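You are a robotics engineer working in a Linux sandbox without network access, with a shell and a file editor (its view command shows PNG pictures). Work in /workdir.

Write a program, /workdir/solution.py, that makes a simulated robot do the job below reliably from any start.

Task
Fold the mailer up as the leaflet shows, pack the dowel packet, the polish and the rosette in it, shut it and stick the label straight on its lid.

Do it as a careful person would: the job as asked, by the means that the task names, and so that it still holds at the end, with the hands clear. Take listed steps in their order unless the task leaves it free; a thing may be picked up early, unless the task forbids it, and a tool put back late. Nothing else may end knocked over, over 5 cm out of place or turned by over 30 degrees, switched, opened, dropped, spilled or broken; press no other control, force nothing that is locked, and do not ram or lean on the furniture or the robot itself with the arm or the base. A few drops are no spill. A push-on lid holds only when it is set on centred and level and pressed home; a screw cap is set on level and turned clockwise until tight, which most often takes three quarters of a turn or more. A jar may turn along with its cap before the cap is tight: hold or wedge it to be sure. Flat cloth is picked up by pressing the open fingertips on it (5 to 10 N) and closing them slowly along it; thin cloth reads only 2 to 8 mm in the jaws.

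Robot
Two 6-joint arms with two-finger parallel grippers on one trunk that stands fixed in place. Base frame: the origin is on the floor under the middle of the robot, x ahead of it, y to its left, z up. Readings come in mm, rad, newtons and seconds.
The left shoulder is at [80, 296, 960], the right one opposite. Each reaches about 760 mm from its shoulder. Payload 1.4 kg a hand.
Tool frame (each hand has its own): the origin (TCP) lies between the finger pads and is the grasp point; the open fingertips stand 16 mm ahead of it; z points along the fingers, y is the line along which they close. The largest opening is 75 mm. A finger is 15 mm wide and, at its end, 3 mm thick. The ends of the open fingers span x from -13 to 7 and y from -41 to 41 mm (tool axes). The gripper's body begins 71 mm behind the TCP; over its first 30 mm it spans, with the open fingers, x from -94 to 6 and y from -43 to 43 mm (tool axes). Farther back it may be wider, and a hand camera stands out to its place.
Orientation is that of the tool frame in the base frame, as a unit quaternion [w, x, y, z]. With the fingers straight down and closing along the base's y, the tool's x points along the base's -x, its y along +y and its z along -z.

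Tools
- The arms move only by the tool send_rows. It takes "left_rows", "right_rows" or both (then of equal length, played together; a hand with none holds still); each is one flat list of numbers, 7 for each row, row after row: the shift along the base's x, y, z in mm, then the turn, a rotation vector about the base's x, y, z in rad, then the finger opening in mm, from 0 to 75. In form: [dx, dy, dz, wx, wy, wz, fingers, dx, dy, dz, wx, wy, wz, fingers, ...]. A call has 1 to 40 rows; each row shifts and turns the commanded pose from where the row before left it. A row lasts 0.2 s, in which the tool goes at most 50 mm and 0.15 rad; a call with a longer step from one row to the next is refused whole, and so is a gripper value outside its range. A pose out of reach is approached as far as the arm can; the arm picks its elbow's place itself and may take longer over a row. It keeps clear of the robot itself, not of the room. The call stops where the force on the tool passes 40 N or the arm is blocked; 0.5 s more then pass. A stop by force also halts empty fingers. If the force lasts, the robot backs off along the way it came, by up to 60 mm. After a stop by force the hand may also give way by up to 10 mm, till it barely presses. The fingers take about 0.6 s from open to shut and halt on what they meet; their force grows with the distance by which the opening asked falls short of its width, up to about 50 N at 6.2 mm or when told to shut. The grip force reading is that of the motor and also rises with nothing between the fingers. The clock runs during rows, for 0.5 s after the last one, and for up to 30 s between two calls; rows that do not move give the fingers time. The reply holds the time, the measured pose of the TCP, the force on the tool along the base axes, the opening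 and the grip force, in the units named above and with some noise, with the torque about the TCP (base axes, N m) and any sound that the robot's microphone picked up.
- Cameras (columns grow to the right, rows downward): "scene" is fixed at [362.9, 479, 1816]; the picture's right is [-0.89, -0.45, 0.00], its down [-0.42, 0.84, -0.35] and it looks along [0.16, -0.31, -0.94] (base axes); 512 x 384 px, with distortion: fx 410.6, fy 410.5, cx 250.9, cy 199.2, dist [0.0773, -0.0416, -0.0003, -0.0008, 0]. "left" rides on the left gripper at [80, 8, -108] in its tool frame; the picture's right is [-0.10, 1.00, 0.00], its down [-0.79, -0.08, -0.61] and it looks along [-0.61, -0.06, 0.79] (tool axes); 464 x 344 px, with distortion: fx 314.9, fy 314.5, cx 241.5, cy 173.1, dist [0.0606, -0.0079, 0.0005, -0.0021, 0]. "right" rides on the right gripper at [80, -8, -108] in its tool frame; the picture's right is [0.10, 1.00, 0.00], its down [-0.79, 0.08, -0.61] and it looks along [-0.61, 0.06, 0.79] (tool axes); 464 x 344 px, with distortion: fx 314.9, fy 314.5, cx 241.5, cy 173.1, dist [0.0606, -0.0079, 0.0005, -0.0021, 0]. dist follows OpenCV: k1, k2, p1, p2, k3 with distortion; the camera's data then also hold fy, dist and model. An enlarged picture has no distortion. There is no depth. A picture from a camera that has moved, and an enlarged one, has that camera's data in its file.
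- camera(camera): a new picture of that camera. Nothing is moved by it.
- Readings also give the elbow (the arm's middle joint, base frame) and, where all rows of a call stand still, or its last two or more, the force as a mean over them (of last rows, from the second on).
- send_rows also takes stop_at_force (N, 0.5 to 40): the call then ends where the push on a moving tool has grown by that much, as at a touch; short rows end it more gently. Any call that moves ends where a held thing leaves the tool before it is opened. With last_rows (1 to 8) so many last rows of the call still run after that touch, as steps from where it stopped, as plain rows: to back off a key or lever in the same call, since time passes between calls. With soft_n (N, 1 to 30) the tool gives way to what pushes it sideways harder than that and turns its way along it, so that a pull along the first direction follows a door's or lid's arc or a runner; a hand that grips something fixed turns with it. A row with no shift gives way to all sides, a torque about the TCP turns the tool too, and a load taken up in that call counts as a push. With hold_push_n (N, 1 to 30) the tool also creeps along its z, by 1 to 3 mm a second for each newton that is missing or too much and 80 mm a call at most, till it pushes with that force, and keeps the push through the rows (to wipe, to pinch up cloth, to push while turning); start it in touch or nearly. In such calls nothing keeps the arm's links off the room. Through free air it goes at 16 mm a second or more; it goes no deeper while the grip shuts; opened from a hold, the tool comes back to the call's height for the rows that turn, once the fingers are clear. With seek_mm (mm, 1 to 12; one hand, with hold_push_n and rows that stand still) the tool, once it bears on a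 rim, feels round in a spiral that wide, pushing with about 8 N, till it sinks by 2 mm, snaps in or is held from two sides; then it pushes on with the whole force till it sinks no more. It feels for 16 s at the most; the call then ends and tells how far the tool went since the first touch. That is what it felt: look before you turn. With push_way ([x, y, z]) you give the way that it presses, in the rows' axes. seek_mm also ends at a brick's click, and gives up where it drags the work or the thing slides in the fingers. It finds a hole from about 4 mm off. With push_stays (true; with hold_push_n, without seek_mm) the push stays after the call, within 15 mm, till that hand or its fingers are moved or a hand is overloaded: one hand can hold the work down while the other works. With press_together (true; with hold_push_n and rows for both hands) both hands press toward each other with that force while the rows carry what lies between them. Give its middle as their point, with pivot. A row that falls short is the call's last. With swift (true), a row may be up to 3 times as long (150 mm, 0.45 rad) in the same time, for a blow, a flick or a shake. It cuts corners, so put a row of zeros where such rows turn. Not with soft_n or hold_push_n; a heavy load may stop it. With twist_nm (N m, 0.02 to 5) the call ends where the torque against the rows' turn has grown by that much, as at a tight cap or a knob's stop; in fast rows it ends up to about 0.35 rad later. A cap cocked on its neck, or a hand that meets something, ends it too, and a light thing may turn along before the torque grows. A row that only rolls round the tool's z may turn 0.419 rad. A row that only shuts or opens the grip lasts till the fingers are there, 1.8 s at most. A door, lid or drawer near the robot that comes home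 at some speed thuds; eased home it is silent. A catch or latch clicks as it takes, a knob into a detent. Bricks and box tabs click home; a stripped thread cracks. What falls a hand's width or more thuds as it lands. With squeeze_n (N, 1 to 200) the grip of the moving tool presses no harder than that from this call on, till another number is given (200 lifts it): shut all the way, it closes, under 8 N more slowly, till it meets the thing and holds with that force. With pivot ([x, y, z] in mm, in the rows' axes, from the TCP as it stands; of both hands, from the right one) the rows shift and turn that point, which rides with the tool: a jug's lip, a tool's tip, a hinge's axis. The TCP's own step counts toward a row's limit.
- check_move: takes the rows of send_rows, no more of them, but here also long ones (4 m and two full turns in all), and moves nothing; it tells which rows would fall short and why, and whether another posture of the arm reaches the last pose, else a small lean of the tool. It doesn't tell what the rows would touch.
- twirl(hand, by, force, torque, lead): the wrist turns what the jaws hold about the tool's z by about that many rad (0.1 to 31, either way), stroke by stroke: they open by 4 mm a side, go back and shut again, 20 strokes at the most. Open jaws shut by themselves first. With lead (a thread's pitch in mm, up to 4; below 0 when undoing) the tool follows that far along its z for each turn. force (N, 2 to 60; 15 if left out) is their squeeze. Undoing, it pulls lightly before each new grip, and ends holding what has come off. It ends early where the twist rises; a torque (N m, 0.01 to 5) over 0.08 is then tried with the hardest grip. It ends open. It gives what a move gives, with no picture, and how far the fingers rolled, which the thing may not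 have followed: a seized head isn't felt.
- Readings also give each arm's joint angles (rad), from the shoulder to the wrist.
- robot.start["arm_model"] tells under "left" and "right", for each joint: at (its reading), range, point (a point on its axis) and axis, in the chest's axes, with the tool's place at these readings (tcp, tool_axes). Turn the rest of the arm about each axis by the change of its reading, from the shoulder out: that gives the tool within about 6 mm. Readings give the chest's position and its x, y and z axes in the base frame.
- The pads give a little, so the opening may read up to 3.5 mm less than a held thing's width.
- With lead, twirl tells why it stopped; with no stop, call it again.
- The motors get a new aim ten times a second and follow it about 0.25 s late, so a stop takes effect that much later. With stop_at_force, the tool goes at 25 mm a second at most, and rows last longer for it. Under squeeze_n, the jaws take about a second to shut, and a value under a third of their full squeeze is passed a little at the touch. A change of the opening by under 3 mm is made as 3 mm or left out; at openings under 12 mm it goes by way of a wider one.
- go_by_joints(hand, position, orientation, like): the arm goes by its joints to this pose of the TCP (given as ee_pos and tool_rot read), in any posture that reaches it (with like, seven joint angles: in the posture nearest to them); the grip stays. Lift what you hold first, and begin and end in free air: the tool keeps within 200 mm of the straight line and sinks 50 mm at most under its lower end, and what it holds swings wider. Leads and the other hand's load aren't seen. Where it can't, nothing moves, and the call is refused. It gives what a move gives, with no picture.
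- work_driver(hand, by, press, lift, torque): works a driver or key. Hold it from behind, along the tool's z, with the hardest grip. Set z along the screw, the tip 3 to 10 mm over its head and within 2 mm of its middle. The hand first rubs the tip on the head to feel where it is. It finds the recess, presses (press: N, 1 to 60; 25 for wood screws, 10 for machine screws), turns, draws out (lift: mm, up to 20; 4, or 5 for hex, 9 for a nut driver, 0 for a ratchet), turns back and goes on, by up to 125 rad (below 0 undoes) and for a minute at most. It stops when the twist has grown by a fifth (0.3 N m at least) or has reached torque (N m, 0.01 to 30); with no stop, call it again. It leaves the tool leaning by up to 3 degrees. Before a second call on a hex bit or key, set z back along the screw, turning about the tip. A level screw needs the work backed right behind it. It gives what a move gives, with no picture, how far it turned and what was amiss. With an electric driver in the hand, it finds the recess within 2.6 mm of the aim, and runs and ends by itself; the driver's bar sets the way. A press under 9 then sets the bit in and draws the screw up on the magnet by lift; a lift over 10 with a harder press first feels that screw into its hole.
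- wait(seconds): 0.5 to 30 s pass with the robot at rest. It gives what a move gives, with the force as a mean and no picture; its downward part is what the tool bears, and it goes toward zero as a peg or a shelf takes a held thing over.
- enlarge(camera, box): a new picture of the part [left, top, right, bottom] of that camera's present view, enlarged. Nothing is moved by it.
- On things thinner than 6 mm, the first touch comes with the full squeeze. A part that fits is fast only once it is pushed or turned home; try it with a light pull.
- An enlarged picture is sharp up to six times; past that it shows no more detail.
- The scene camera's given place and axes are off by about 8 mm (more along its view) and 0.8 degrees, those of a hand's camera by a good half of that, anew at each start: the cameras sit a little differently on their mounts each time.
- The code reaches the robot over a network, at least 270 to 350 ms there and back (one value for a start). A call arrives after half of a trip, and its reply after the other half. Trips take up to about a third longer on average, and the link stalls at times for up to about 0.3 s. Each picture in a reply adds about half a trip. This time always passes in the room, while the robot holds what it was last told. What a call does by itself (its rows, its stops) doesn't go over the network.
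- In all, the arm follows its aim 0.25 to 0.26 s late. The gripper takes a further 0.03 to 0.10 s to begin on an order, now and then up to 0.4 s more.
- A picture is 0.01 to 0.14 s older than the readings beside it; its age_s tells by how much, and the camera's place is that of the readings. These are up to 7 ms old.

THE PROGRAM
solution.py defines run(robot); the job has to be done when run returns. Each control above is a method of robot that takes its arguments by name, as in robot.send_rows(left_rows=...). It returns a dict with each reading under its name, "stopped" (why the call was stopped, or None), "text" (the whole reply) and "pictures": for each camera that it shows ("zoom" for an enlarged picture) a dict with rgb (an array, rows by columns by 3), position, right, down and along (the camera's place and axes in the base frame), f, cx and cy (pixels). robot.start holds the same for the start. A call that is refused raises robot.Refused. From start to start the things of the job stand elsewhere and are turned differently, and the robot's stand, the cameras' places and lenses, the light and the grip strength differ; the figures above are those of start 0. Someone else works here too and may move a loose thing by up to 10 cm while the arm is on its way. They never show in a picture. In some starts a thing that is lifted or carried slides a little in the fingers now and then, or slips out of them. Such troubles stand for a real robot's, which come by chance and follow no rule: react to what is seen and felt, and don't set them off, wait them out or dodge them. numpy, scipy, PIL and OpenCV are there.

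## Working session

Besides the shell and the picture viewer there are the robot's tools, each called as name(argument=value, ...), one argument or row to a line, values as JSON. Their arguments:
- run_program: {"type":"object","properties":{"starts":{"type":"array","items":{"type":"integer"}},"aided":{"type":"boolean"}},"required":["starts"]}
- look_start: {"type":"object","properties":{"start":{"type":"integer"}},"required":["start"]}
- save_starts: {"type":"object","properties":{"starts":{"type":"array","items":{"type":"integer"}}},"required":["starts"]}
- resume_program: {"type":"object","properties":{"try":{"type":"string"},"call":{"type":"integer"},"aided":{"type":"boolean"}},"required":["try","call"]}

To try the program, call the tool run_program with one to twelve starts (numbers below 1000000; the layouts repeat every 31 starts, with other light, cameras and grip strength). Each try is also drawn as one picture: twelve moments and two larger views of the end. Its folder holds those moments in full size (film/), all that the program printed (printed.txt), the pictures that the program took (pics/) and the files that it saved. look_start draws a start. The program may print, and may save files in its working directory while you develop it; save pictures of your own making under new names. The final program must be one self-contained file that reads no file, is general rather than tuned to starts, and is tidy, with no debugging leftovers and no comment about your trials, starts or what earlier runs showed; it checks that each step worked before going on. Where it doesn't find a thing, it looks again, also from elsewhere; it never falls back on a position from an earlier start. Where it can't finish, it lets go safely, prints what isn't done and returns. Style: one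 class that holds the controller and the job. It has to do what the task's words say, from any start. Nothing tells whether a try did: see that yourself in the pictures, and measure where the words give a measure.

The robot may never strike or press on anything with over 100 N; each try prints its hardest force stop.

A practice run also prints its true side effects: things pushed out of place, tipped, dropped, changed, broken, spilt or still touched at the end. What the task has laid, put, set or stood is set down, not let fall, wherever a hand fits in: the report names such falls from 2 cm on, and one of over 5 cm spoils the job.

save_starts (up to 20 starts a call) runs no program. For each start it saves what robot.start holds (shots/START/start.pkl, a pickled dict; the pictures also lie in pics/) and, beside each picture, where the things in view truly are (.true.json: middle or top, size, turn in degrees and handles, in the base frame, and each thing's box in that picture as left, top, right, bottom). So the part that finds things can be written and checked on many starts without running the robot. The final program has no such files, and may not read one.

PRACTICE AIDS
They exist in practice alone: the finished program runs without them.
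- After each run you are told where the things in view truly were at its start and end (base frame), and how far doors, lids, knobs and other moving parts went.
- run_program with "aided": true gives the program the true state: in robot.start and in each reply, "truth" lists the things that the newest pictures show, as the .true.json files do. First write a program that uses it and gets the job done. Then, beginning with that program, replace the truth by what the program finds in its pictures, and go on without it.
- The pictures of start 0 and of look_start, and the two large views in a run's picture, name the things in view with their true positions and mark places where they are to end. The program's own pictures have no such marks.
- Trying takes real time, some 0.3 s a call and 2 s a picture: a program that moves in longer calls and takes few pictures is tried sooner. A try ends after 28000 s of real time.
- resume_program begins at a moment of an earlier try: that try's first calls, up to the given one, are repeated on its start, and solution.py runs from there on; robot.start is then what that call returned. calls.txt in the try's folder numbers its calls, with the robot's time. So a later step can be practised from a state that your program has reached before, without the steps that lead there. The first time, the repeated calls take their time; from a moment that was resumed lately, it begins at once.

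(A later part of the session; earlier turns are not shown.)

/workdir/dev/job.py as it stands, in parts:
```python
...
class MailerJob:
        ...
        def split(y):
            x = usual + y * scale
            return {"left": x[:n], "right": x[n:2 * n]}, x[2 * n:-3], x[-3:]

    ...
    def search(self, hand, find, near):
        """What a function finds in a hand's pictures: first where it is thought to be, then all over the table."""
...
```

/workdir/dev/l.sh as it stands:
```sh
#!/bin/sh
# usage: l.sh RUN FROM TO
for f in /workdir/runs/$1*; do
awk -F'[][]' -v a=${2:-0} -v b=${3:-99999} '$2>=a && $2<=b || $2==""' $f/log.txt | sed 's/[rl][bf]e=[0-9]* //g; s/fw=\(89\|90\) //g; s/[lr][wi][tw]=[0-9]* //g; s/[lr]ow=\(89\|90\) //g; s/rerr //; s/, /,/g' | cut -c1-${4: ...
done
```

```bash
cd /workdir/dev; cat k.sh; cat /tmp/f2.py; ./k.sh 104_start93 80 290 200 | head -120
```

```text
#!/bin/sh
# short log: k.sh RUN FROM TO [width]
./l.sh $1 ${2:-0} ${3:-99999} ${4:-150} | grep -v "unmoved\|MARK done\|extra \[\| spy \| refine \| match \|^ \| touch \| loaded \| hold [lr] \| slid \| rubbed \| best \|Traceback\|^$\| plan \| dab "
import glob,re,sys
for d in sorted(glob.glob('/workdir/runs/10[23]_start*')):
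    L=open(d+'/log.txt').read().split('\n');o=[];on=None
    for i,l in enumerate(L):
        if ' fold ' in l: on=l.split('fold lift the ')[1][0] if 'fold lift the' in l and 'outer' in l else None
        if on and ' plan ' in l: o.append('\n      '+on+' '+' '.join(l.split()[2:3])+' '+re.search(r'\((.*?)\)',l).group(1).split(',',1)[1].replace(' ',''))
        if on and ' touch ' in l: t=re.findall(r'err \[(.*?)\]',l)[0].split(', ')
        if on and ' loaded ' in l: e=re.findall(r'err \[(.*?)\]',l)[0].split(', ');F=re.findall(r'F \[(.*?)\]',l)[0].split(', ');o.append(f'| t{t[2]} L{e[0]},{e[2]} F{F[0]}')
        if on and ' up ' in l: e=re.findall(r'err \[(.*?)\]',l)[0].split(', ');o.append('SLIP' if abs(float(e[0]))>13 else 'ok')
    if o: print(d.split('/')[-1].replace('start',''),' '.join(o).replace('\n      ','',1))
[80] seen [396.4,320.7,-169.1]  | true  (([402.0,314.0,743.0],-169.0),([401.0,318.0,742.0],-169.0)) 0.5
[80] MARK relocated t 266.6 cpu 75 10:50
[80] fold lift the lid 9.9
[94] up r tipM [37.9,147.4,136.5] err [10.9,-18.9,-8.7] 3.3 F [2.8,3.2,-0.7] g 70.0
[95] peek row=0 l=0 | in ([401.0,314.0,743.0],-169.0)
[105] up r tipM [30.7,170.2,132.7] err [3.6,3.9,-12.2] 1.9 F [1.7,6.2,0.5] g 70.2
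[106] peek row=0 bw=26 l=14 t=4 | in ([401.0,315.0,743.0],-169.0)
[113] seen [396.3,321.5,-169.4] fw=4 l=3 | true row=0 bw=7 l=-1 t=0 (([401.0,314.0,746.0],-169.0),([400.0,318.0,745.0],-169.0)) 2.1
[113] MARK lift the lid t 384.0 cpu 84 10:52
[113] fold lift the lid 11.4
[126] up r tipM [31.2,157.0,132.1] err [4.2,-9.3,-12.2] 1.8 F [3.0,3.8,-1.1] g 70.0
[127] peek fw=0 row=0 bw=34 low=0 l=11 t=3 | in ([401.0,315.0,743.0],-170.0)
[134] seen [395.4,321.8,-169.6] bw=17 l=-18 | true row=0 bw=9 l=-1 t=1 (([401.0,315.0,747.0],-170.0),([400.0,319.0,746.0],-170.0)) 2.6
[134] MARK lift the lid t 471.1 cpu 94 10:54
[134] fold lift the lid 15.3
[150] up r tipM [32.8,154.2,131.0] err [5.8,-12.2,-13.1] 2.1 F [1.8,4.0,-1.1] g 70.0
[151] peek fw=0 row=0 bw=36 low=0 l=10 t=2 | in ([401.0,315.0,743.0],-170.0)
[158] seen [396.4,321.8,-169.6] l=6 | true row=0 bw=11 l=-1 t=1 (([401.0,315.0,748.0],-170.0),([400.0,319.0,747.0],-170.0)) 3.1
[158] MARK lift the lid t 561.1 cpu 103 10:55
[158] fold tip up the blank 10.4
[176] peek fw=48 row=0 bw=35 low=0 l=8 t=1 | in ([397.0,336.0,786.0],-169.0)
[196] FAILURE the mailer cannot be made out ['fold_tray','fold_once','check','inspect']
[201] seen [395.8,322.9,-170.6] fw=38 | true row=0 bw=15 l=0 t=1 (([401.0,314.0,755.0],-171.0),([401.0,318.0,755.0],-171.0)) 8.9
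[201] fold lift the lid 11.9
[218] up r tipM [35.1,154.1,129.5] err [8.1,-12.3,-14.1] 2.4 F [2.4,4.2,-2.0] g 69.8
[219] peek fw=18 row=0 bw=36 low=0 l=9 t=2 | in ([401.0,317.0,743.0],-171.0)
[226] seen [396.0,323.0,-170.7] fw=34 | true row=0 bw=12 l=0 t=1 (([401.0,315.0,753.0],-171.0),([400.0,319.0,752.0],-171.0)) 12.1
[226] MARK lift the lid t 839.0 cpu 181 11:02
[226] fold lift the lid 16.0
[239] up r tipM [34.7,153.3,129.2] err [7.7,-13.0,-14.8] 2.7 F [2.0,3.2,-1.3] g 69.8
[240] peek fw=18 row=0 bw=36 low=0 l=9 t=2 | in ([401.0,317.0,743.0],-171.0)
[248] up r tipM [35.5,153.5,129.5] err [8.5,-12.9,-14.5] 2.3 F [1.7,3.3,-1.3] g 69.8
[249] peek fw=18 row=0 bw=36 low=0 l=9 t=2 | in ([400.0,318.0,743.0],-171.0)
[256] seen [395.7,324.0,-170.7] fw=34 l=-1 | true row=0 bw=12 l=0 t=1 (([400.0,316.0,753.0],-171.0),([400.0,320.0,752.0],-171.0)) 9.8
[256] MARK lift the lid t 960.3 cpu 199 11:05
[256] fold lift the lid 13.2
[270] up r tipM [35.4,153.7,130.6] err [8.4,-12.6,-13.6] 2.4 F [1.7,4.4,-1.5] g 69.8
[271] peek fw=18 row=0 bw=36 low=0 l=9 t=2 | in ([400.0,318.0,743.0],-171.0)
[278] seen [395.8,324.1,-170.8] fw=33 l=-4 | true row=0 bw=12 l=0 t=1 (([401.0,317.0,753.0],-171.0),([400.0,321.0,752.0],-171.0)) 10.7
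[278] MARK lift the lid t 1058.1 cpu 217 11:08
[278] fold lift the lid 13.3
TimeoutError: tries lift the lid
```

```bash
cd /workdir/dev; ./l.sh 104_start93 80 160 220 | grep -v "unmoved\|refine\|match" | head -60; echo; for s in 72 73 78 79 81 83 87 88 89 95; do grep -A14 "fold lift the lid" /workdir/runs/104_start$s/log.txt | grep "plan\|peek\|loaded" | head -4 | cut -c1-230; done
```

```text
[80] seen [396.4,320.7,-169.1]  | true  (([402.0,314.0,743.0],-169.0),([401.0,318.0,742.0],-169.0)) 0.5
[80] MARK relocated t 266.6 cpu 75 10:50
[80] fold lift the lid 9.9
[80] plan right (4.5,27,14,-24,1) 9.9 [22.1,2.5,3.0] [0.0,-0.0,-1.0] [-0.6,-0.8,0.0] 62.0 16.5
[85] hold l tipM [22.5,1.5,1.1] err [0.4,-1.0,-1.9] 0.2 F [0.5,1.6,18.3] g 62.8
[92] touch r tipM [27.9,224.8,11.3] err [0.9,2.1,-0.3] 0.5 F [0.1,-1.4,10.0] g 69.8
[93] loaded r tipM [29.6,219.1,11.6] err [2.6,1.3,0.3] 1.2 F [1.9,7.4,8.3] g 70.5
[94] up r tipM [37.9,147.4,136.5] err [10.9,-18.9,-8.7] 3.3 F [2.8,3.2,-0.7] g 70.0
[95] peek row=0 l=0 | in ([401.0,314.0,743.0],-169.0)
[103] touch r tipM [31.0,222.1,11.1] err [4.0,-0.7,-0.5] 0.8 F [0.6,-0.9,9.2] g 69.8
[104] loaded r tipM [31.0,218.6,10.8] err [4.0,0.8,-0.3] 1.1 F [2.5,6.7,9.9] g 70.2
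[105] up r tipM [30.7,170.2,132.7] err [3.6,3.9,-12.2] 1.9 F [1.7,6.2,0.5] g 70.2
[106] peek row=0 bw=26 l=14 t=4 | in ([401.0,315.0,743.0],-169.0)
[109] MARK done t 367.8 cpu 82 10:52
[113] seen [396.3,321.5,-169.4] fw=4 l=3 | true row=0 bw=7 l=-1 t=0 (([401.0,314.0,746.0],-169.0),([400.0,318.0,745.0],-169.0)) 2.1
[113] MARK lift the lid t 384.0 cpu 84 10:52
[113] fold lift the lid 11.4
[113] plan right (4.5,27,14,-24,1) 11.4 [9.4,-15.1,3.6] [-0.1,0.0,-1.0] [-0.3,-0.9,0.0] 36.0 19.0
[118] hold l tipM [12.6,-16.6,-2.0] err [3.2,-1.5,-5.6] 0.8 F [-1.8,1.1,18.3] g 36.0
[124] touch r tipM [28.3,224.9,10.4] err [1.3,2.1,-1.2] 0.6 F [-0.4,-0.8,8.6] g 69.8
[125] loaded r tipM [29.5,219.8,10.8] err [2.5,2.1,0.4] 0.8 F [2.7,7.3,8.1] g 70.5
[126] up r tipM [31.2,157.0,132.1] err [4.2,-9.3,-12.2] 1.8 F [3.0,3.8,-1.1] g 70.0
[127] peek fw=0 row=0 bw=34 low=0 l=11 t=3 | in ([401.0,315.0,743.0],-170.0)
[130] MARK done t 454.8 cpu 91 10:54
[134] seen [395.4,321.8,-169.6] bw=17 l=-18 | true row=0 bw=9 l=-1 t=1 (([401.0,315.0,747.0],-170.0),([400.0,319.0,746.0],-170.0)) 2.6
[134] MARK lift the lid t 471.1 cpu 94 10:54
[134] fold lift the lid 15.3
[134] plan right (4.5,27,14,-24,1) 15.3 [-6.5,4.2,3.8] [-0.1,-0.1,-1.0] [0.9,-0.5,0.0] 62.0 21.4
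[140] hold l tipM [-2.6,1.2,0.2] err [4.0,-3.0,-3.6] 0.8 F [0.9,-1.6,23.4] g 61.8
[148] touch r tipM [29.1,225.3,10.3] err [2.1,2.6,-1.3] 0.7 F [2.0,0.5,8.1] g 69.8
[149] loaded r tipM [30.4,219.4,10.4] err [3.4,1.7,0.2] 1.3 F [2.5,7.6,6.8] g 70.5
[150] up r tipM [32.8,154.2,131.0] err [5.8,-12.2,-13.1] 2.1 F [1.8,4.0,-1.1] g 70.0
[151] peek fw=0 row=0 bw=36 low=0 l=10 t=2 | in ([401.0,315.0,743.0],-170.0)
[154] MARK done t 544.5 cpu 99 10:55
[158] seen [396.4,321.8,-169.6] l=6 | true row=0 bw=11 l=-1 t=1 (([401.0,315.0,748.0],-170.0),([400.0,319.0,747.0],-170.0)) 3.1
[158] MARK lift the lid t 561.1 cpu 103 10:55
[158] fold tip up the blank 10.4
[158] plan right (3.5,64,(45,45),-35,1) 10.4 [-8.2,-75.9,5.0] [-0.1,0.3,-1.0] [1.0,0.3,0.0] 36.0 15.0
  File "/workdir/dev/wrap.py",line 88,in go_on
    s.persist(step);s.mark('STEP '+name)
    ~~~~~~~~~^^^^^^
  File "/workdir/dev/job.py",line 2865,in persist
    if not step():
           ~~~~^^
  File "/workdir/dev/job.py",line 2703,in fold_tray
    return self.fold_once(self.next_folds)
           ~~~~~~~~~~~~~~^^^^^^^^^^^^^^^^^
  File "/workdir/dev/job.py",line 2689,in fold_once
    self.begin(name)
    ~~~~~~~~~~^^^^^^
  File "/workdir/dev/wrap.py",line 97,in begin
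                                          ^^^^^^^^^^^^^^^^^^^^^^^^^^^^^^^^^
TimeoutError: tries lift the lid


[56] plan left (3.0, -27, 5, 24, -1) 5.2 [-38.2, -28.1, 7.2] [0.2, 0.6, -0.8] [-0.9, 0.3, 0.0] 36.0 12.0
[73] loaded l tipM [-30.8, 216.6, 5.7] err [-3.8, -0.3, -1.1] rerr 0.5 F [-1.7, 7.3, 6.6] g 70.7
[75] peek fw=0 low=0 bw=0 l=3 t=0 | in ([403.0, 284.0, 743.0], -8.0)
[81] loaded l tipM [-29.3, 217.6, 5.3] err [-2.3, 0.7, -1.2] rerr 0.3 F [-1.7, 6.4, 9.4] g 70.3
[134] plan left (0.0, -27, 5, 0, -1) 13.2 [-29.8, -1.7, 5.2] [0.3, 0.1, -1.0] [-0.4, 0.9, 0.0] 62.0 16.1
[147] loaded l tipM [-28.2, 214.6, 2.2] err [-1.2, -2.3, 0.6] rerr 0.2 F [-0.6, 6.5, 7.6] g 70.4
[149] peek fw=0 lfe=0 low=0 l=5 t=0 | in ([497.0, 71.0, 743.0], 16.0)
[155] loaded l tipM [-28.0, 220.2, 1.3] err [-1.0, 3.3, -0.6] rerr 0.7 F [-1.0, 7.3, 10.2] g 70.4
[107] plan left (0.0, -27, 5, 0, -1) 13.0 [-32.8, 7.0, 5.5] [0.2, 0.3, -0.9] [-0.9, 0.5, 0.0] 62.0 16.8
[117] loaded l tipM [-29.3, 215.0, 3.8] err [-2.3, -1.9, 0.5] rerr 0.4 F [-1.0, 6.8, 7.1] g 70.4
[119] peek row=0 bw=0 l=2 lfe=0 t=0 | in ([431.0, 153.0, 743.0], 26.0)
[125] loaded l tipM [-28.1, 220.0, 2.9] err [-1.1, 3.2, -0.5] rerr 0.8 F [-1.1, 7.9, 9.3] g 70.6
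[100] plan left (0.0, -27, 5, 0, -1) 8.3 [-37.7, 0.1, 7.3] [0.6, 0.2, -0.8] [-0.3, 1.0, -0.0] 62.0 11.7
[110] loaded l tipM [-28.4, 218.7, 2.7] err [-1.4, 1.8, 0.4] rerr 0.7 F [-2.3, 6.9, 7.2] g 70.6
[112] peek lfe=0 lbe=0 lw=0 l=7 t=0 | in ([583.0, 128.0, 743.0], 21.0)
[120] loaded l tipM [-27.9, 219.5, 2.0] err [-0.9, 2.6, -0.3] rerr 0.6 F [-0.3, 5.8, 9.0] g 70.6
[78] plan right (0.0, -27, 5, 0, -1) 14.3 [-35.4, -4.7, 3.1] [-0.0, -0.0, -1.0] [0.7, -0.7, -0.0] 36.0 17.7
[90] loaded r tipM [-25.6, 214.3, 5.5] err [1.4, -2.5, 0.6] rerr 0.8 F [-1.0, 6.4, 7.3] g 70.3
[92] peek bw=0 l=0 | in ([470.0, 209.0, 743.0], 149.0)
[99] loaded r tipM [-25.9, 219.3, 4.5] err [1.1, 2.5, -0.1] rerr 0.7 F [-0.6, 7.4, 9.8] g 70.3
[106] plan left (0.0, -27, 5, 0, -1) 12.9 [-32.2, -1.6, 5.6] [0.3, 0.2, -0.9] [-0.6, 0.8, 0.0] 62.0 16.7
[117] loaded l tipM [-27.6, 219.5, 2.0] err [-0.6, 2.6, -0.5] rerr 0.8 F [0.7, 6.8, 9.4] g 70.7
[119] peek lwt=0 liw=0 lbe=0 l=7 t=0 | in ([485.0, 133.0, 743.0], 11.0)
[126] loaded l tipM [-27.2, 219.6, 1.8] err [-0.2, 2.7, -0.8] rerr 0.7 F [1.8, 6.7, 12.6] g 70.3
[76] plan left (0.0, -27, 5, 0, -1) 9.7 [-36.4, -15.1, 6.7] [0.5, 0.1, -0.8] [-0.1, 1.0, 0.0] 36.0 13.6
[88] loaded l tipM [-27.7, 215.1, 4.9] err [-0.7, -1.8, 0.6] rerr 0.5 F [-0.3, 5.9, 0.0] g 70.6
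[90] peek l=1 bw=0 t=0 | in ([469.0, 204.0, 743.0], 27.0)
[96] loaded l tipM [-28.8, 214.8, 4.5] err [-1.8, -2.0, 0.1] rerr 0.4 F [-1.9, 6.4, 2.5] g 70.6
[83] plan left (0.0, -27, 5, 0, -1) 9.7 [-20.6, -6.4, 7.0] [0.5, 0.2, -0.8] [-0.4, 0.9, 0.0] 62.0 12.5
[95] loaded l tipM [-28.4, 215.3, 3.2] err [-1.4, -1.5, -0.2] rerr 0.9 F [-1.8, 6.5, 7.3] g 70.6
[97] peek bw=0 l=2 | in ([482.0, 199.0, 743.0], 30.0)
[106] loaded l tipM [-28.1, 219.1, 2.9] err [-1.1, 2.2, -0.2] rerr 0.1 F [-2.4, 7.3, 9.2] g 70.6
[75] plan left (0.0, -27, 5, 0, -1) 9.0 [-23.6, 3.5, 7.6] [0.5, 0.4, -0.8] [-0.7, 0.8, 0.0] 62.0 11.4
[89] loaded l tipM [-28.3, 214.2, 3.6] err [-1.3, -2.7, 0.2] rerr 0.6 F [1.6, 6.4, 4.9] g 70.6
[91] peek low=0 l=6 t=0 | in ([395.0, 268.0, 743.0], 2.0)
[100] loaded l tipM [-27.6, 217.5, 2.7] err [-0.5, 0.7, -1.2] rerr 0.4 F [0.8, 7.9, 8.3] g 70.6
[54] plan left (0.0, 27, 5, 0, -1) 9.6 [15.1, -15.2, 6.7] [0.5, 0.1, -0.8] [-0.2, 1.0, 0.0] 36.0 13.3
[70] loaded l tipM [27.9, 217.1, 4.2] err [0.9, 0.2, 0.3] rerr 0.1 F [-1.9, 6.8, 7.5] g 70.6
[72] peek bw=0 fw=0 l=1 row=0 | in ([447.0, 177.0, 743.0], 31.0)
[78] loaded l tipM [23.7, 220.8, 3.4] err [-3.3, 4.0, -0.7] rerr 0.9 F [-2.2, 8.7, 9.5] g 70.6
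```

```bash
cd /workdir/dev; sed -n 1,175p src/60_fold.py
```

```text
    # ---------------------------------------------------------------- the ways of the fingers

    @staticmethod
    def base_area(xs=(-70, 70), ys=(-36, 36)):
        return [(*xs, *ys, 0)]

    @staticmethod
    def side_areas(angles):
        """Where the side walls can be held down while they lie flat."""
        return [(s * inner, s * outer, -38, 38, drawback) for side, s in SIDES.items()
                for inner, outer, drawback, bend in ((105, 129, 2, 30), (165, 190, 3, 8))
                if angles[f"{side} outer wall"] < 6 and bend_of(angles, side) < bend]

    def holds(self, angles, areas, front=False):
        """The kinds of holds for the other hand: a press on some areas and, once a side wall is locked, a clamp."""
        held = [side for side in SIDES if locked(angles, side)]
        return [self.presses(areas)] + ([self.clamps(held, front)] if held else [])

    @staticmethod
    def scoop_way(name, across, tilt, lean, flip):
        """The pad of an open finger catches the far edge of a row of flat panels and lifts them round a crease."""
        panel = PANELS[name]
        push, reach = -panel["out"], ROWS[name][1]
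        R = pusher(push, tilt, lean, flip)
        hinge = (panel["hinge"] + across * panel["axis"] + flip * 35 * R[:, 1]) * [1, 1, 0] + sole(R, 70) * Z
        way = [stop(hinge - (reach + 5) * push + height * Z, R, 70) for height in (40, 0)]
        for angle in np.linspace(0, 42 if name == "back wall" else 49, 6):
            tipped = turn(panel["axis"], angle)
            force = tipped @ (5 * push + (angle > 0) * panel["moment"] / reach * Z)
            way.append(stop(hinge - reach * tipped @ push, R, 70, {name: angle}, force))
        return way

    def lift_work(self, angles, name):
        choices = [(abs(lean) / 8 + (tilt - 5) / 6, across, tilt, lean, flip) for across, tilt, lean, flip in
                   product((-27, 27), (5, 14), (-24, -12, 0, 12, 24), (1, -1))]
        work = self.lay_out(angles, [name], partial(self.scoop_way, name), choices, self.presses(self.base_area()))
        lower = -np.sign(work["R"][:, 1, 2, 1:2]) * 35 * work["R"][:, 1, :, 1]
        return dict(work, foot=work["tip"][:, 1] + lower)

    def crease_work(self, angles, side):
        """The shut fingers raise a side wall, bend its upper part over the ears and press that down outside them."""
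        s, names = SIDES[side], [f"{side} {part}" for part in ("outer wall", "wall top", "inner wall")]
        # The three creases' angles, the fingertips' distance from the last one, and their push.
        marks = [(92, 20, 6, 34, 1.5), (92, 38, 8, 36, 2), (92, 56, 10, 34, 2), (92, 72, 10, 28, 2), (90, 84, 10, 26, 2.5),
                 (74, 72, 8, 23, 1.5), (60, 84, 10, 22, 2), (46, 98, 10, 22, 2.5), (32, 110, 10, 22, 2.5),
                 (17, 122, 10, 22, 3), (2, 138, 10, 22, 3)]

        def script(across, tilt, lean, flip):
            way = self.swing_way(angles, names[0], 88, -s * across, (tilt, -10), lean, flip)
            R = pusher(-s * X, 17, lean, flip)
            for *folds, reach, push in marks:
                folds = dict(zip(names, folds))
                tip, normal = touching({**angles, **folds}, names[2], vec(s * (153 + reach), across, 0), R, 0)
                way.append(stop(tip, R, 0, folds, push * normal))
            return way + [stop(tip - 25 * normal, R), stop(tip - 25 * normal + 25 * s * X + 20 * Z, R)]

        choices = [(lean / 10 + (45 - tilt) / 5 + abs(y) / 12, y, tilt, -s * lean, flip) for y, tilt, lean, flip in
                   product((-24, -12, 0), (45, 35), (5, 15, 25, 35, 45), (1, -1))]
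        return self.lay_out(angles, row_and_ears(side), script, choices, *self.holds(angles, self.base_area((-10 * s, -70 * s))))

    @staticmethod
    def swing_marks(name, rest, top):
        """The angles to which a row of panels is pushed, how far out, and the angles at which its crease would rest.

        A finger that slides inward under load folds the lid rather than the back wall, so it eases off while it does."""
        _, length, far, near = ROWS[name]
        end = max(92, rest + 25) if name == "back wall" else top
        angles = rest + (end - rest) * np.linspace(0, 1, int((end - rest) / 14) + 3) ** 1.2
        reaches = np.interp(angles - rest, (0, 24), (length - 13, far))
        if name == "front wall":
            reaches = np.interp(angles - rest, (14, 40), (max(far, length + 1 - length * sin(min(rest, 90)) / 1.3), far))
        if name != "back wall":
            return list(zip(angles, reaches + np.interp(angles, (75, 120), (0, near - far)), repeat(rest)))
        eased = max(sprung(end), rest)
        return [*zip(angles, reaches, repeat(rest)), (eased + 24, (far + near) / 2, eased),
                *zip(np.linspace(eased + 18, top, 7), repeat(near), repeat(eased))]

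    def swing_way(self, angles, name, top, across, tilts, lean, flip):
        """The shut fingers go under the end of a raised row of panels and push it round its first crease."""
        panel, way, (last, length, *_) = PANELS[name], [], ROWS[name]
        for angle, reach, rest in self.swing_marks(name, angles.get(name, 0), top):
            point = (panel["hinge"] + across * panel["axis"] + reach * panel["out"]) * [1, 1, 0]
            chain = [n for n in PANELS[last]["chain"]
                     if name in PANELS[n]["chain"] and (point - PANELS[n]["hinge"]) @ panel["out"] > 0]
            R = pusher(-panel["out"], np.interp(angle, (45, 130), tilts), lean, flip)
            push = spring(name, rest, angle) / (reach + 3)
            folds = {**bowed(angles, chain[:-1], point, push), name: angle, **({"front wall": angle} if name == "base" else {})}
            tip, normal = touching({**angles, **folds}, chain[0], point, R, 0)
            tip[2] = max(tip[2], 1.5 + sole(R))
            way.append(stop(tip, R, 0, folds, push * normal))
        first, rest = way[0], angles.get(name, 0)
        outside = first["tip"] + np.interp(rest, (15, 60), (max(26, length / 10), 14)) * panel["out"] + 14 * max(-cos(rest), 0) * Z
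        outside[2] = max(outside[2] - 10 * (length > 150), 1.5 + sole(first["R"]))
        return [stop(outside + 45 * Z + 8 * panel["out"], first["R"]), stop(outside, first["R"])] + way

    def swing_work(self, angles, name, top, areas=None):
        areas = areas or self.side_areas(angles) + ([] if top > 130 else self.base_area())
        offsets = (-75, -30, 30, 75) if name == "front wall" else (-64, -30, 30, 64)
        choices = [(abs(lean) / 10 + abs(tilts[0] - 45) / 5, across, tilts, lean, flip) for across, tilts, lean, flip in
                   product(offsets, ((45, 45), (45, 20), (35, 0)), (-35, -15, 0, 15, 35), (1, -1))]
        return self.lay_out(angles, [name], partial(self.swing_way, angles, name, top), choices, self.presses(areas))

    def tip_work(self, angles):
        """No finger gets under the short front wall, so that is held down while all the rest is tipped up by its far end."""
        areas = [(-82, -16, -92, -66, 5), (16, 82, -92, -66, 5), (-82, 82, -82, -66, 0)]
        work = self.swing_work({**angles, "front wall": 0}, "base", 64, areas)
        return dict(work, force=0 * work["force"])

    def tug_work(self, angles):
        """A push may fold the lid instead of a back wall that is still uncreased, so that is pulled up by the tuck.

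        The jaws straddle the tuck's end, lift it till it lies along them, and pinch it."""
        wall, lid, hinge = angles["back wall"], angles["lid"], PANELS["back wall"]["hinge"]

        def script(across, first, lag, lean, flip):
            def pinch(back, bent, opening=0.0, pull=0.0):
                slope = max(first, back + bent - lag)
                folds, R = {"back wall": back, "lid": bent, "tuck": slope - back - bent}, pusher(-Y, 90 - slope, lean, flip)
                tip = placed({**angles, **folds}, "tuck", vec(across, 226, CARD / 2))
                outward = unit((tip - hinge) * [0, 1, 1])
                return stop(tip + flip * opening / 2 * R[:, 1], R, opening, folds, pull * (1.5 * outward + cross(X, outward)))

            lift = max(first - wall - lid, 0) / 2
            way = [pinch(wall + lift, lid + lift, opening) for opening in (24, 0)]
            way += [pinch(angle, lid + 14 - lag / 4, pull=1) for angle in np.linspace(wall + lift, 68, 6)[1:]]
            way.append(pinch(sprung(68), lid))
            R = way[0]["R"]
            end = placed(angles, "tuck", vec(across, 251.7, 0)) + 30 * flip * R[:, 1]
            low = max(-26, 1.5 + sole(R, 60) - end[2])
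            entry = [stop(end + vec(0, y, z), R, 60) for y, z in ((24, 35), (14, low), (-20, low))]
            return entry + way + [{**way[-1], "opening": 50, "tip": way[-1]["tip"] - 45 * way[-1]["R"][:, 2]}]

        choices = [(abs(lean) / 15 + abs(first - 42) / 5 + (lag - 6) / 10, -lean * across, first, lag, lean, flip)
                   for across, first, lag, lean, flip in
                   product((-0.5, 0.7), (34, 42, 52), (6, 28), (-50, -35, -15, 15, 35, 50), (1, -1))]
        return self.lay_out(angles, ["back wall"], script, choices, self.presses(self.side_areas(angles) + self.base_area()))

    @staticmethod
    def upright(angles):
        """How far the back wall may rise without bringing the wings into the way of a side wall that is still straight."""
        straight = any(bend_of(angles, side) < 55 for side in SIDES)
        return max(89 - 0.53 * angles["lid"], 80) if straight else 90

    def lean_work(self, angles):
        """A lid that leans over the tray is pushed back: its back wall gives way or, once that is locked, its own crease."""
        held, tries = [side for side in SIDES if locked(angles, side)], self.tries["lean the lid back"]
        ends = (angles["back wall"] - 4, -17 - 5 * tries) if held else (self.upright(angles) - 5, angles["lid"] - 3 - 4 * tries)

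        def script(across, tilt, lean, flip):
            R, way = pusher(Y, tilt, lean, flip), []
            for share in np.linspace(-0.1, 1, 7):
                folds = {name: angles[name] + share * (end - angles[name]) for name, end in zip(("back wall", "lid"), ends)}
                tip, normal = touching({**angles, **folds}, "tuck", vec(across, 230, CARD), R, 0)
                way.append(stop(tip, R, 0, folds, min(abs(2 * share), 1) * normal * (1.1 if held else 0.7)))
            return [stop(way[0]["tip"] - 14 * Y - back * R[:, 2], R) for back in (45, 0)] + way

        choices = [(abs(lean) / 12 + abs(across) / 40 + abs(tilt - 40) / 15, across, tilt, lean, flip) for across, tilt, lean, flip in
                   product((-45, 0, 45), (25, 40, 55), (-45, -30, -15, 0, 15, 30, 45), (1, -1))]
        return self.lay_out(angles, ["lid"], script, choices, *self.holds(angles, self.base_area() + self.side_areas(angles), True))

    def seat_work(self, angles, side):
        """The shut fingers press on the top of a double wall whose tab has not clicked."""
        def script(tilt, lean, flip):
            R = pusher(Y, tilt, lean, flip)
            tip = vec(SIDES[side] * 89.7 - 5 * np.sign(lean), -5, 56 + sole(R))
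            return [stop(tip + 45 * Z, R), stop(tip, R, force=-14 * Z), stop(tip + 45 * Z, R)]

        choices = [(abs(tilt) / 10 + abs(lean) / 4, tilt, lean, flip)
                   for tilt, lean, flip in product(range(-15, 46, 15), range(-30, 31, 15), (1, -1))]
        return self.lay_out(angles, ["base"], script, choices)

    def upright_work(self, angles, name):
        """A creased wall that has been pushed back is pushed upright: the back wall by way of a wing of its lid."""
        if name == "front wall":
```

```bash
cd /workdir/dev; cat > /tmp/f5.py <<'E'
import glob,re,sys
for d in sorted(glob.glob('/workdir/runs/%s_start*'%sys.argv[1])):
    L=open(d+'/log.txt').read().split('\n');o=[];on=None
    for i,l in enumerate(L):
        if '] fold ' in l: on=l.split('fold lift the ')[1][:2] if 'fold lift the' in l else None
        if on and ' plan ' in l: o.append('\n      '+on+' '+' '.join(l.split()[2:3])[0]+' '+re.search(r'\((.*?)\)',l).group(1).split(',',1)[1].replace(' ',''))
        ax=1 if on=='li' else 0
        if on and ' touch ' in l: t=re.findall(r'err \[(.*?)\]',l)[0].split(', ');tz=re.findall(r'tipM \[(.*?)\]',l)[0].split(', ')[2]
        if on and ' loaded ' in l: e=re.findall(r'err \[(.*?)\]',l)[0].split(', ');F=re.findall(r'F \[(.*?)\]',l)[0].split(', ');o.append(f'| t{t[2]} L{e[ax]},{e[2]} F{F[ax]},{F[2]}')
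        if on and ' up ' in l: e=re.findall(r'err \[(.*?)\]',l)[0].split(', ');o.append('SLIP' if abs(float(e[ax]))>13 else 'ok(%s)'%e[ax])
        if on and ' peek ' in l:
            m=re.findall({'li':r'\b(?:bw|l)=(-?\d+)','le':r'\b(?:low|lwt|liw)=(-?\d+)','ri':r'\b(?:row|rwt|riw)=(-?\d+)'}[on],l);o.append('/'.join(m))
    if o: print(d.split('/')[-1].replace('start',''),' '.join(o).replace('\n      ','',1))
E
python3 /tmp/f5.py 103; python3 /tmp/f5.py 104; diff <(sed -n '/def scoop(/,/^    def /p' src_103/70_do.py) <(sed -n '/def scoop(/,/^    def /p' src/70_do.py)
```

```text
103_53 li r 27,5,0,1 | t0.0 L-2.7,1.8 F7.3,4.1 SLIP 0/0 | t-0.5 L-2.5,2.4 F8.5,3.9 SLIP 0/1 | t-0.3 L-3.1,2.5 F7.5,4.1 ok(-7.4) 14/35 
      le l -27,5,12,-1 | t0.0 L-0.4,-0.1 F-5.8,7.3 ok(3.7) 22/25/12 
      ri r 27,5,-24,1 | t-2.4 L-2.5,1.4 F6.7,5.0 SLIP 0 | t-2.5 L-2.5,1.7 F7.0,5.3 ok(-4.6) 14/35/14
103_54 li r 27,5,-24,1 | t-1.1 L-3.3,1.3 F8.1,3.9 SLIP 4/0 | t-0.2 L-3.6,0.7 F9.0,4.3 ok(-1.1) 29/14 
      le r -27,5,0,1 | t-2.0 L2.0,1.5 F-8.2,3.5 ok(10.3) 14/14/41 
      ri l -27,5,0,-1 | t-0.8 L-2.9,0.3 F7.1,3.6 ok(-8.5) 15/39/14
103_59 li r 27,5,-12,1 | t-0.1 L-3.3,1.7 F7.1,4.1 ok(1.9) 23/19 
      le l -27,5,12,-1 | t-1.9 L-0.0,-1.3 F-6.4,10.1 ok(7.2) 20/29/13 
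      ri r 27,5,-12,1 | t-1.8 L-3.1,1.7 F8.3,3.2 ok(1.7) 13/22/14
103_61 li r -27,5,0,-1 | t-0.6 L-2.7,1.9 F8.8,4.5 ok(0.0) 0 | t2.7 L-2.5,1.8 F7.5,4.8 ok(0.0) 15/27 
      li r -27,5,0,-1 | t-1.9 L-7.4,2.5 F8.5,4.2 ok(-7.9) 19/28 
      le l -27,5,24,-1 | t-1.2 L-0.6,-0.7 F-4.2,11.3 SLIP 0/0 | t-1.5 L-1.5,-0.3 F-5.1,12.7 ok(10.2) 16/39/13 
      ri r 27,14,0,1 | t-2.9 L-1.7,2.3 F8.1,4.6 SLIP 0 | t-2.4 L-3.6,1.9 F9.1,5.3 SLIP 0/0 | t-2.6 L-3.8,2.3 F8.3,4.2 SLIP 0/0 
      ri r 27,5,-24,1 | t-2.4 L-3.0,1.8 F7.7,4.8 SLIP 1/-1 | t-2.1 L-3.0,1.9 F8.1,4.3 SLIP 0/0 | t-2.0 L-3.3,1.8 F7.3,3.0 SLIP 1/0 
      ri r -27,14,-24,1 | t-3.5 L-2.5,1.9 F8.2,6.5 SLIP 0/0/0 | t-3.3 L-2.3,1.7 F8.5,5.5 SLIP 0/0/0 | t-3.7 L-2.5,2.2 F7.8,5.2 SLIP 0/0/0 
      ri r 27,14,-12,1 | t-3.0 L-1.9,2.1 F8.3,4.9 SLIP 0/0 | t-3.3 L-2.4,2.9 F9.1,5.2 SLIP 0/0 | t-2.9 L-2.5,2.4 F9.6,4.8 SLIP 0/0 
      ri r 27,5,-12,1 | t-3.0 L-3.0,1.7 F7.5,3.0 SLIP 1/0 | t-3.0 L-3.3,1.8 F8.5,4.0 ok(-0.0) 13/24/14
103_63 li l -27,5,0,-1 | t-0.9 L-4.1,0.2 F6.3,3.1 SLIP 0/2 | t-1.0 L-4.4,0.7 F6.8,3.3 ok(-6.8) 20/29 
      le l -27,14,12,-1 | t-2.5 L3.3,0.3 F-6.8,2.7 ok(9.7) 24/26/13 
      ri r -27,5,0,-1 | t-1.6 L-2.5,1.3 F8.1,3.4 SLIP 0/3 | t-1.4 L-3.2,1.2 F7.7,4.0 ok(-7.8) 20/30/13
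103_66 li l -27,5,24,1 | t2.1 L-4.2,0.2 F6.5,4.0 SLIP 4 
      li l -27,5,24,1 | t2.6 L-4.3,-0.1 F6.8,4.0 ok(-7.5) 13/36
103_69 li r 27,5,-12,1 | t1.5 L-3.2,0.0 F7.0,3.1 SLIP 0/2 | t1.3 L-3.5,1.0 F8.2,4.0 ok(-6.0) 21/27
103_70 li r 27,5,-12,1 | t-0.2 L-3.9,1.4 F5.6,4.9 ok(0.0) 17/24
103_75 li l 27,5,0,-1 | t0.6 L-2.9,1.1 F6.3,3.0 SLIP 0/2 | t0.6 L-3.5,1.0 F6.9,5.6 ok(-7.7) 16/34 
      le l -27,5,24,-1 | t-2.3 L2.2,-0.5 F-6.5,8.1 ok(7.6) 17/35/14 
      ri r 27,5,-24,1 | t-2.4 L1.1,0.0 F-0.7,1.1 SLIP 1 | t-2.8 L-3.5,2.0 F7.1,2.9 ok(0.3) 24/13/12
103_76 li l -27,5,0,-1 | t-0.0 L-3.1,0.5 F6.4,0.9 SLIP 0/2 | t0.2 L-4.4,0.3 F7.9,3.6 ok(-9.9) 16/35 
      le l -27,5,12,-1 | t-2.0 L3.3,0.2 F-6.6,3.1 ok(11.8) 12/45/13 
      ri r 27,14,-24,1 | t-3.9 L-3.0,1.5 F8.0,5.4 ok(-2.0) 14/30/14
103_77 li l -27,5,0,-1 | t0.0 L-2.5,0.6 F6.4,5.9 SLIP 7 | t0.0 L0.3,0.3 F7.4,6.5 ok(-9.7) 35/15 
      le l -27,5,24,-1 | t-2.5 L2.7,-0.6 F-7.6,3.7 SLIP 1 | t-2.4 L2.9,-0.5 F-7.6,3.2 ok(11.8) 15/43/13 
      ri r -27,5,0,-1 | t-1.9 L-2.7,2.1 F7.4,2.9 SLIP 0/5 | t-2.0 L-3.5,2.2 F7.6,4.4 ok(-9.9) 19/34/13
103_80 li r 27,5,0,-1 | t1.4 L-3.6,0.9 F7.6,4.0 ok(-1.9) 15/32 
      le l -27,5,24,-1 | t-1.7 L2.8,-0.1 F-6.8,1.0 ok(8.2) 18/14/33 
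      ri r 27,5,-12,1 | t-2.3 L-3.1,1.1 F6.9,5.0 ok(-8.6) 13/34/18
104_72 li l -27,5,24,-1 | t0.8 L-0.3,-1.1 F7.3,6.6 SLIP 0/3 | t0.5 L0.7,-1.2 F6.4,9.4 ok(-11.0) 14/36
104_73 li l -27,5,0,-1 | t-1.6 L-2.3,0.6 F6.5,7.6 SLIP 5 | t-1.3 L3.3,-0.6 F7.3,10.2 ok(-8.3) 14/36 
      le l -27,14,12,-1 | t-3.3 L1.9,0.5 F-5.7,11.7 ok(10.0) 0/0 
      le l -27,14,12,-1 | t-3.2 L1.5,0.9 F-4.9,13.3 ok(10.7) 0/0 
      le l -27,14,12,-1 | t-2.8 L-2.6,-0.1 F-5.5,14.0 ok(11.1) 0/0 
      le l -27,14,12,-1 | t-2.7 L-3.7,-0.5 F-6.2,12.6 ok(9.8) 0/0 
      le l 27,14,24,-1 | t-3.9 L-4.2,-0.5 F-6.5,16.2 ok(11.8) 0/0 
      le l -27,14,12,-1 | t-3.3 L-3.6,-0.2 F-6.5,12.3 ok(10.6) 0/0
104_78 li l -27,5,0,-1 | t0.1 L-1.9,0.5 F6.8,7.1 SLIP 0/2 | t0.2 L3.2,-0.5 F7.9,9.3 ok(-5.1) 22/26 
      le l -27,5,24,-1 | t-2.8 L1.6,-0.5 F-6.6,6.3 ok(12.9) 18/50/12 
      le l -27,5,24,-1 | t-2.3 L4.4,-0.1 F-6.5,5.7 SLIP 32/42/7 | t-2.5 L0.1,-1.1 F-7.9,7.0 SLIP 36/38/5 | t-2.5 L7.8,0.9 F-5.7,4.8 SLIP 37/36/5 
      ri r 27,5,-12,-1 | t-3.0 L4.2,-0.2 F8.7,7.8 ok(-5.5) 41/13/19
104_79 li l -27,5,0,-1 | t-0.9 L1.8,0.4 F6.9,7.2 SLIP 7 | t-0.9 L2.6,-0.3 F5.8,9.0 ok(-9.0) 14/37 
      le l -27,14,12,-1 | t-2.7 L-1.7,-1.1 F-7.5,13.5 SLIP 0/4 | t-2.8 L-1.3,-1.7 F-7.4,15.0 ok(6.8) 28/28/12 
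      ri r 27,5,-24,1 | t-2.8 L2.3,0.0 F6.8,9.0 ok(-6.6) 20/40/12
104_81 li r -27,5,0,-1 | t1.7 L-2.5,0.6 F6.4,7.3 SLIP 0/0 | t1.3 L2.5,-0.1 F7.4,9.8 ok(-5.8) 15/33 
      le l -27,14,12,-1 | t-1.8 L2.3,0.3 F-6.5,7.7 SLIP 0 | t-2.1 L-2.0,-0.7 F-7.5,7.8 SLIP 0 | t-2.5 L3.4,1.5 F-7.4,5.3 ok(6.8) 25/32/13 
      ri r -27,14,-24,1 | t-1.8 L-0.9,0.7 F7.4,8.3 SLIP 0/0 | t-1.8 L5.9,-0.5 F8.1,12.3 SLIP 0/0 | t-1.9 L-2.5,1.5 F8.5,6.1 ok(-13.0) 0/0 
      ri r -27,14,-24,1 | t-2.1 L4.7,0.3 F8.2,8.6 SLIP 0 | t-2.2 L4.8,0.1 F8.7,11.2 SLIP 0/0 | t-1.9 L-5.0,2.2 F6.8,4.6 SLIP 0/0 
      ri r -27,14,-24,1 | t-2.0 L-1.5,1.0 F7.1,7.7 SLIP 0/0 | t-1.5 L6.0,-0.8 F7.6,12.8 SLIP 0/0 | t-1.9 L-4.3,1.7 F7.6,5.0 SLIP 0/0 
      ri r -27,14,-24,1 | t-1.5 L-0.7,0.9 F7.6,6.5 SLIP 0 | t-2.2 L5.9,-0.0 F7.7,11.9 SLIP 0 | t-2.0 L-2.7,2.0 F7.8,5.6 SLIP 0 
      ri r -27,14,-24,1 | t-1.4 L3.5,0.4 F7.7,8.9 SLIP 0/0 | t-1.6 L4.8,0.2 F7.8,11.8 SLIP 0 | t-1.1 L-4.3,1.5 F6.9,4.4 ok(-3.9) 11/36/12
104_83 li l -27,5,0,-1 | t-0.8 L2.6,-0.5 F6.8,9.4 SLIP 7 | t-0.5 L2.7,-0.8 F6.7,12.6 ok(-9.2) 13/38 
      le l -27,5,24,-1 | t-2.6 L-3.2,-1.1 F-5.9,12.6 ok(9.4) 26/38/11 
      ri r 27,5,-24,1 | t-3.5 L4.7,-0.0 F7.5,9.7 SLIP 0/0 | t-3.5 L7.5,-1.2 F9.3,12.5 SLIP 1/0 | t-3.3 L-2.2,1.0 F7.6,7.0 ok(3.3) 28/16/13
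104_87 li l -27,5,0,-1 | t1.1 L-1.8,0.6 F5.9,0.0 SLIP 1/0 | t1.2 L-2.0,0.1 F6.4,2.5 ok(-6.5) 34/15 
      le l -27,5,24,-1 | t-1.8 L-0.9,-0.9 F-6.6,9.3 ok(7.1) 11/29/30 
      ri r 27,5,-24,1 | t-2.9 L-0.5,-0.3 F6.4,8.7 ok(-6.4) 24/35/12
104_88 li l -27,5,0,-1 | t0.2 L-1.5,-0.2 F6.5,7.3 SLIP 0/2 | t-0.1 L2.2,-0.2 F7.3,9.2 ok(-6.2) 22/25 
      le l 27,14,24,-1 | t-2.5 L2.0,-0.2 F-6.2,7.1 SLIP 0/0 | t-2.0 L-1.1,-0.5 F-5.7,16.4 ok(8.3) 36/18/11 
      ri r 27,14,-12,1 | t-3.0 L-1.1,1.1 F7.6,8.5 SLIP 0/0 | t-3.3 L4.8,0.1 F10.2,11.7 SLIP 0/0 | t-3.2 L-1.7,2.2 F8.1,6.1 SLIP 0 
      ri r -27,14,-24,1 | t-3.3 L5.2,-0.1 F9.2,10.3 ok(-11.5) 0/0 
      ri r 27,5,-12,1 | t-3.4 L1.5,1.1 F8.8,8.8 SLIP 1/0 | t-3.0 L5.1,-0.6 F7.0,9.7 SLIP 1/0 | t-3.3 L-2.8,1.9 F7.2,6.1 ok(-4.7) 19/39/13
104_89 li l -27,5,0,-1 | t0.3 L-2.7,0.2 F6.4,4.9 SLIP 6 | t0.6 L0.7,-1.2 F7.9,8.3 ok(-10.4) 14/37 
      ri r 27,14,-24,1 | t-2.9 L7.3,0.5 F9.2,8.7 SLIP 0 | t-2.6 L5.1,-0.2 F8.6,11.2 ok(-12.4) 0 
      ri r 27,5,-24,-1 | t-4.8 L4.1,-0.2 F7.9,9.4 ok(-5.3) 14/47/12 
      le r 27,14,-24,1 | t-2.5 L-6.0,0.2 F-8.6,9.1 ok(-0.2) 33/11/12
104_93 li r 27,14,-24,1 | t-0.3 L1.3,0.3 F7.4,8.3 SLIP 0 | t-0.5 L0.8,-0.3 F6.7,9.9 ok(3.9) 26/14 
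      li r 27,14,-24,1 | t-1.2 L2.1,0.4 F7.3,8.1 ok(-9.3) 34/11 
      li r 27,14,-24,1 | t-1.3 L1.7,0.2 F7.6,6.8 ok(-12.2) 36/10 
      li r 27,14,-24,1 | t-1.9 L1.8,0.9 F7.2,8.8 ok(-12.3) 36/9 
      li r 27,14,-24,1 | t-1.5 L1.5,0.6 F7.3,8.6 ok(-13.0) 36/9 | t-1.6 L2.6,-0.4 F7.7,11.4 ok(-12.9) 36/9 
      li r 27,14,-24,1 | t-1.3 L1.9,-0.1 F7.3,8.3 ok(-12.6) 36/9
104_95 li l 27,5,0,-1 | t0.7 L0.2,0.3 F6.8,7.5 SLIP 0/1 | t0.9 L4.0,-0.7 F8.7,9.5 ok(-6.4) 25/22 
      le l 27,14,24,-1 | t-2.7 L-4.6,-1.2 F-6.4,16.3 ok(9.3) 0/0 
      le l 27,14,24,-1 | t-3.3 L-5.3,-0.9 F-6.2,15.6 ok(10.6) 0 
      le l 27,14,24,-1 | t-3.0 L-4.5,-1.0 F-7.7,16.5 ok(4.1) 10/11/39 
      ri r 27,14,-12,1 | t-2.6 L1.2,0.3 F8.3,8.5 ok(-12.3) 0/8 
      ri r 27,5,-24,1 | t-2.3 L2.4,-0.6 F6.8,8.9 ok(-9.7) 23/40/13
4c4
<         for _ in range(3):
---
>         for press in (6, 8.5, 4):
6c6
<             self.move(hand, self.at(way[2]["tip"] + level, force=1.3 * way[2]["force"] - 3 * Z), step=3, rest=2)
---
>             self.move(hand, self.at(way[2]["tip"] + level, force=1.3 * way[2]["force"] - press * Z), step=3, rest=2)
15c15
<             self.move(hand, self.at(way[0]["tip"] - 15 * inward))
---
>             self.move(hand, self.at(way[0]["tip"]))
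```

```bash
cd /workdir/dev; for d in /workdir/runs/10[34]_start*; do echo "$(basename $d) $(awk '/fold lift the lid/{on=1} on&&/ peek /{p=$0} on&&/ seen /{print p; print $0; on=0}' $d/log.txt | cut -c1-150 | sed 's/| in.*//; s/((.*//; s/seen \[[^]]*\]//' | head -2 | tr '\n' ' ')"; done; sed -n '/^def pusher/,/^def /p' src/10_head.py; grep -n "ROWS *=" -A6 src/10_head.py
```

```text
103_start53 [89] peek t=4 bw=14 l=35  [96]  l=11 | true rw=0 t=0 l=10 lw=0  
103_start54  [78]   | true   
103_start59  [78]   | true row=0  
103_start61  [76]   | true   
103_start63  [82]   | true bw=0 l=0 low=0  
103_start66 [76] peek l=4  [82]  bw=3 | true   
103_start69  [80]   | true row=0  
103_start70 [70] peek bw=17 l=24 t=4  [77]  bw=1 l=8 | true bw=2 l=5 t=0  
103_start75  [75]   | true   
103_start76  [80]  rfe=3 | true low=0  
103_start77  [81]   | true   
103_start80  [82]   | true   
104_start72 [83] peek fw=0 low=0 bw=14 l=36 t=4  [92]  l=11 | true low=0 l=11 t=0  
104_start73  [79]   | true lw=0  
104_start78  [82]   | true bw=0 l=0 low=0  
104_start79  [79]   | true   
104_start81  [78]   | true   
104_start83  [78]   | true   
104_start86  [57]   | true   
104_start87  [76]   | true   
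104_start88  [83]   | true   
104_start89  [75]   | true   
104_start93  [80]   | true   
104_start95 [80] peek bw=25 fw=0 l=22 t=4 rw=0  [88]  bw=6 l=7 | true bw=6 l=5 t=0 rw=0  
def pusher(push, tilt, lean, flip):
    """Axes of a hand that closes along a level way; its tips tilt ahead along that way and lean to its left."""
    tilted = turn(cross(Z, push), -tilt)
    return tool_axes(tilted @ turn(push, lean) @ -Z, flip * tilted @ push)


def grip_pose(middle, heading, lean, floor=TABLE):
90:ROWS = {"front wall": ("front wall", 52.2, 39, 39), "back wall": ("tuck", 200.1, 154, 80), "base": ("tuck", 303.3, 276, 276),
91-        "left outer wall": ("left inner wall", 108.8, 96, 84), "right outer wall": ("right inner wall", 108.8, 96, 84)}
92-LID_FLAPS = ("tuck", "left wing", "right wing")
93-SLOT = (83.6, 88.0, 10.7)
94-# A crease gives way at this moment for each mm of its length, and keeps a share of the angle beyond its give.
95-CREASE, KEEPS, GIVE = 0.75, 0.64, 14.0
96-CLAMP = 26.0
```

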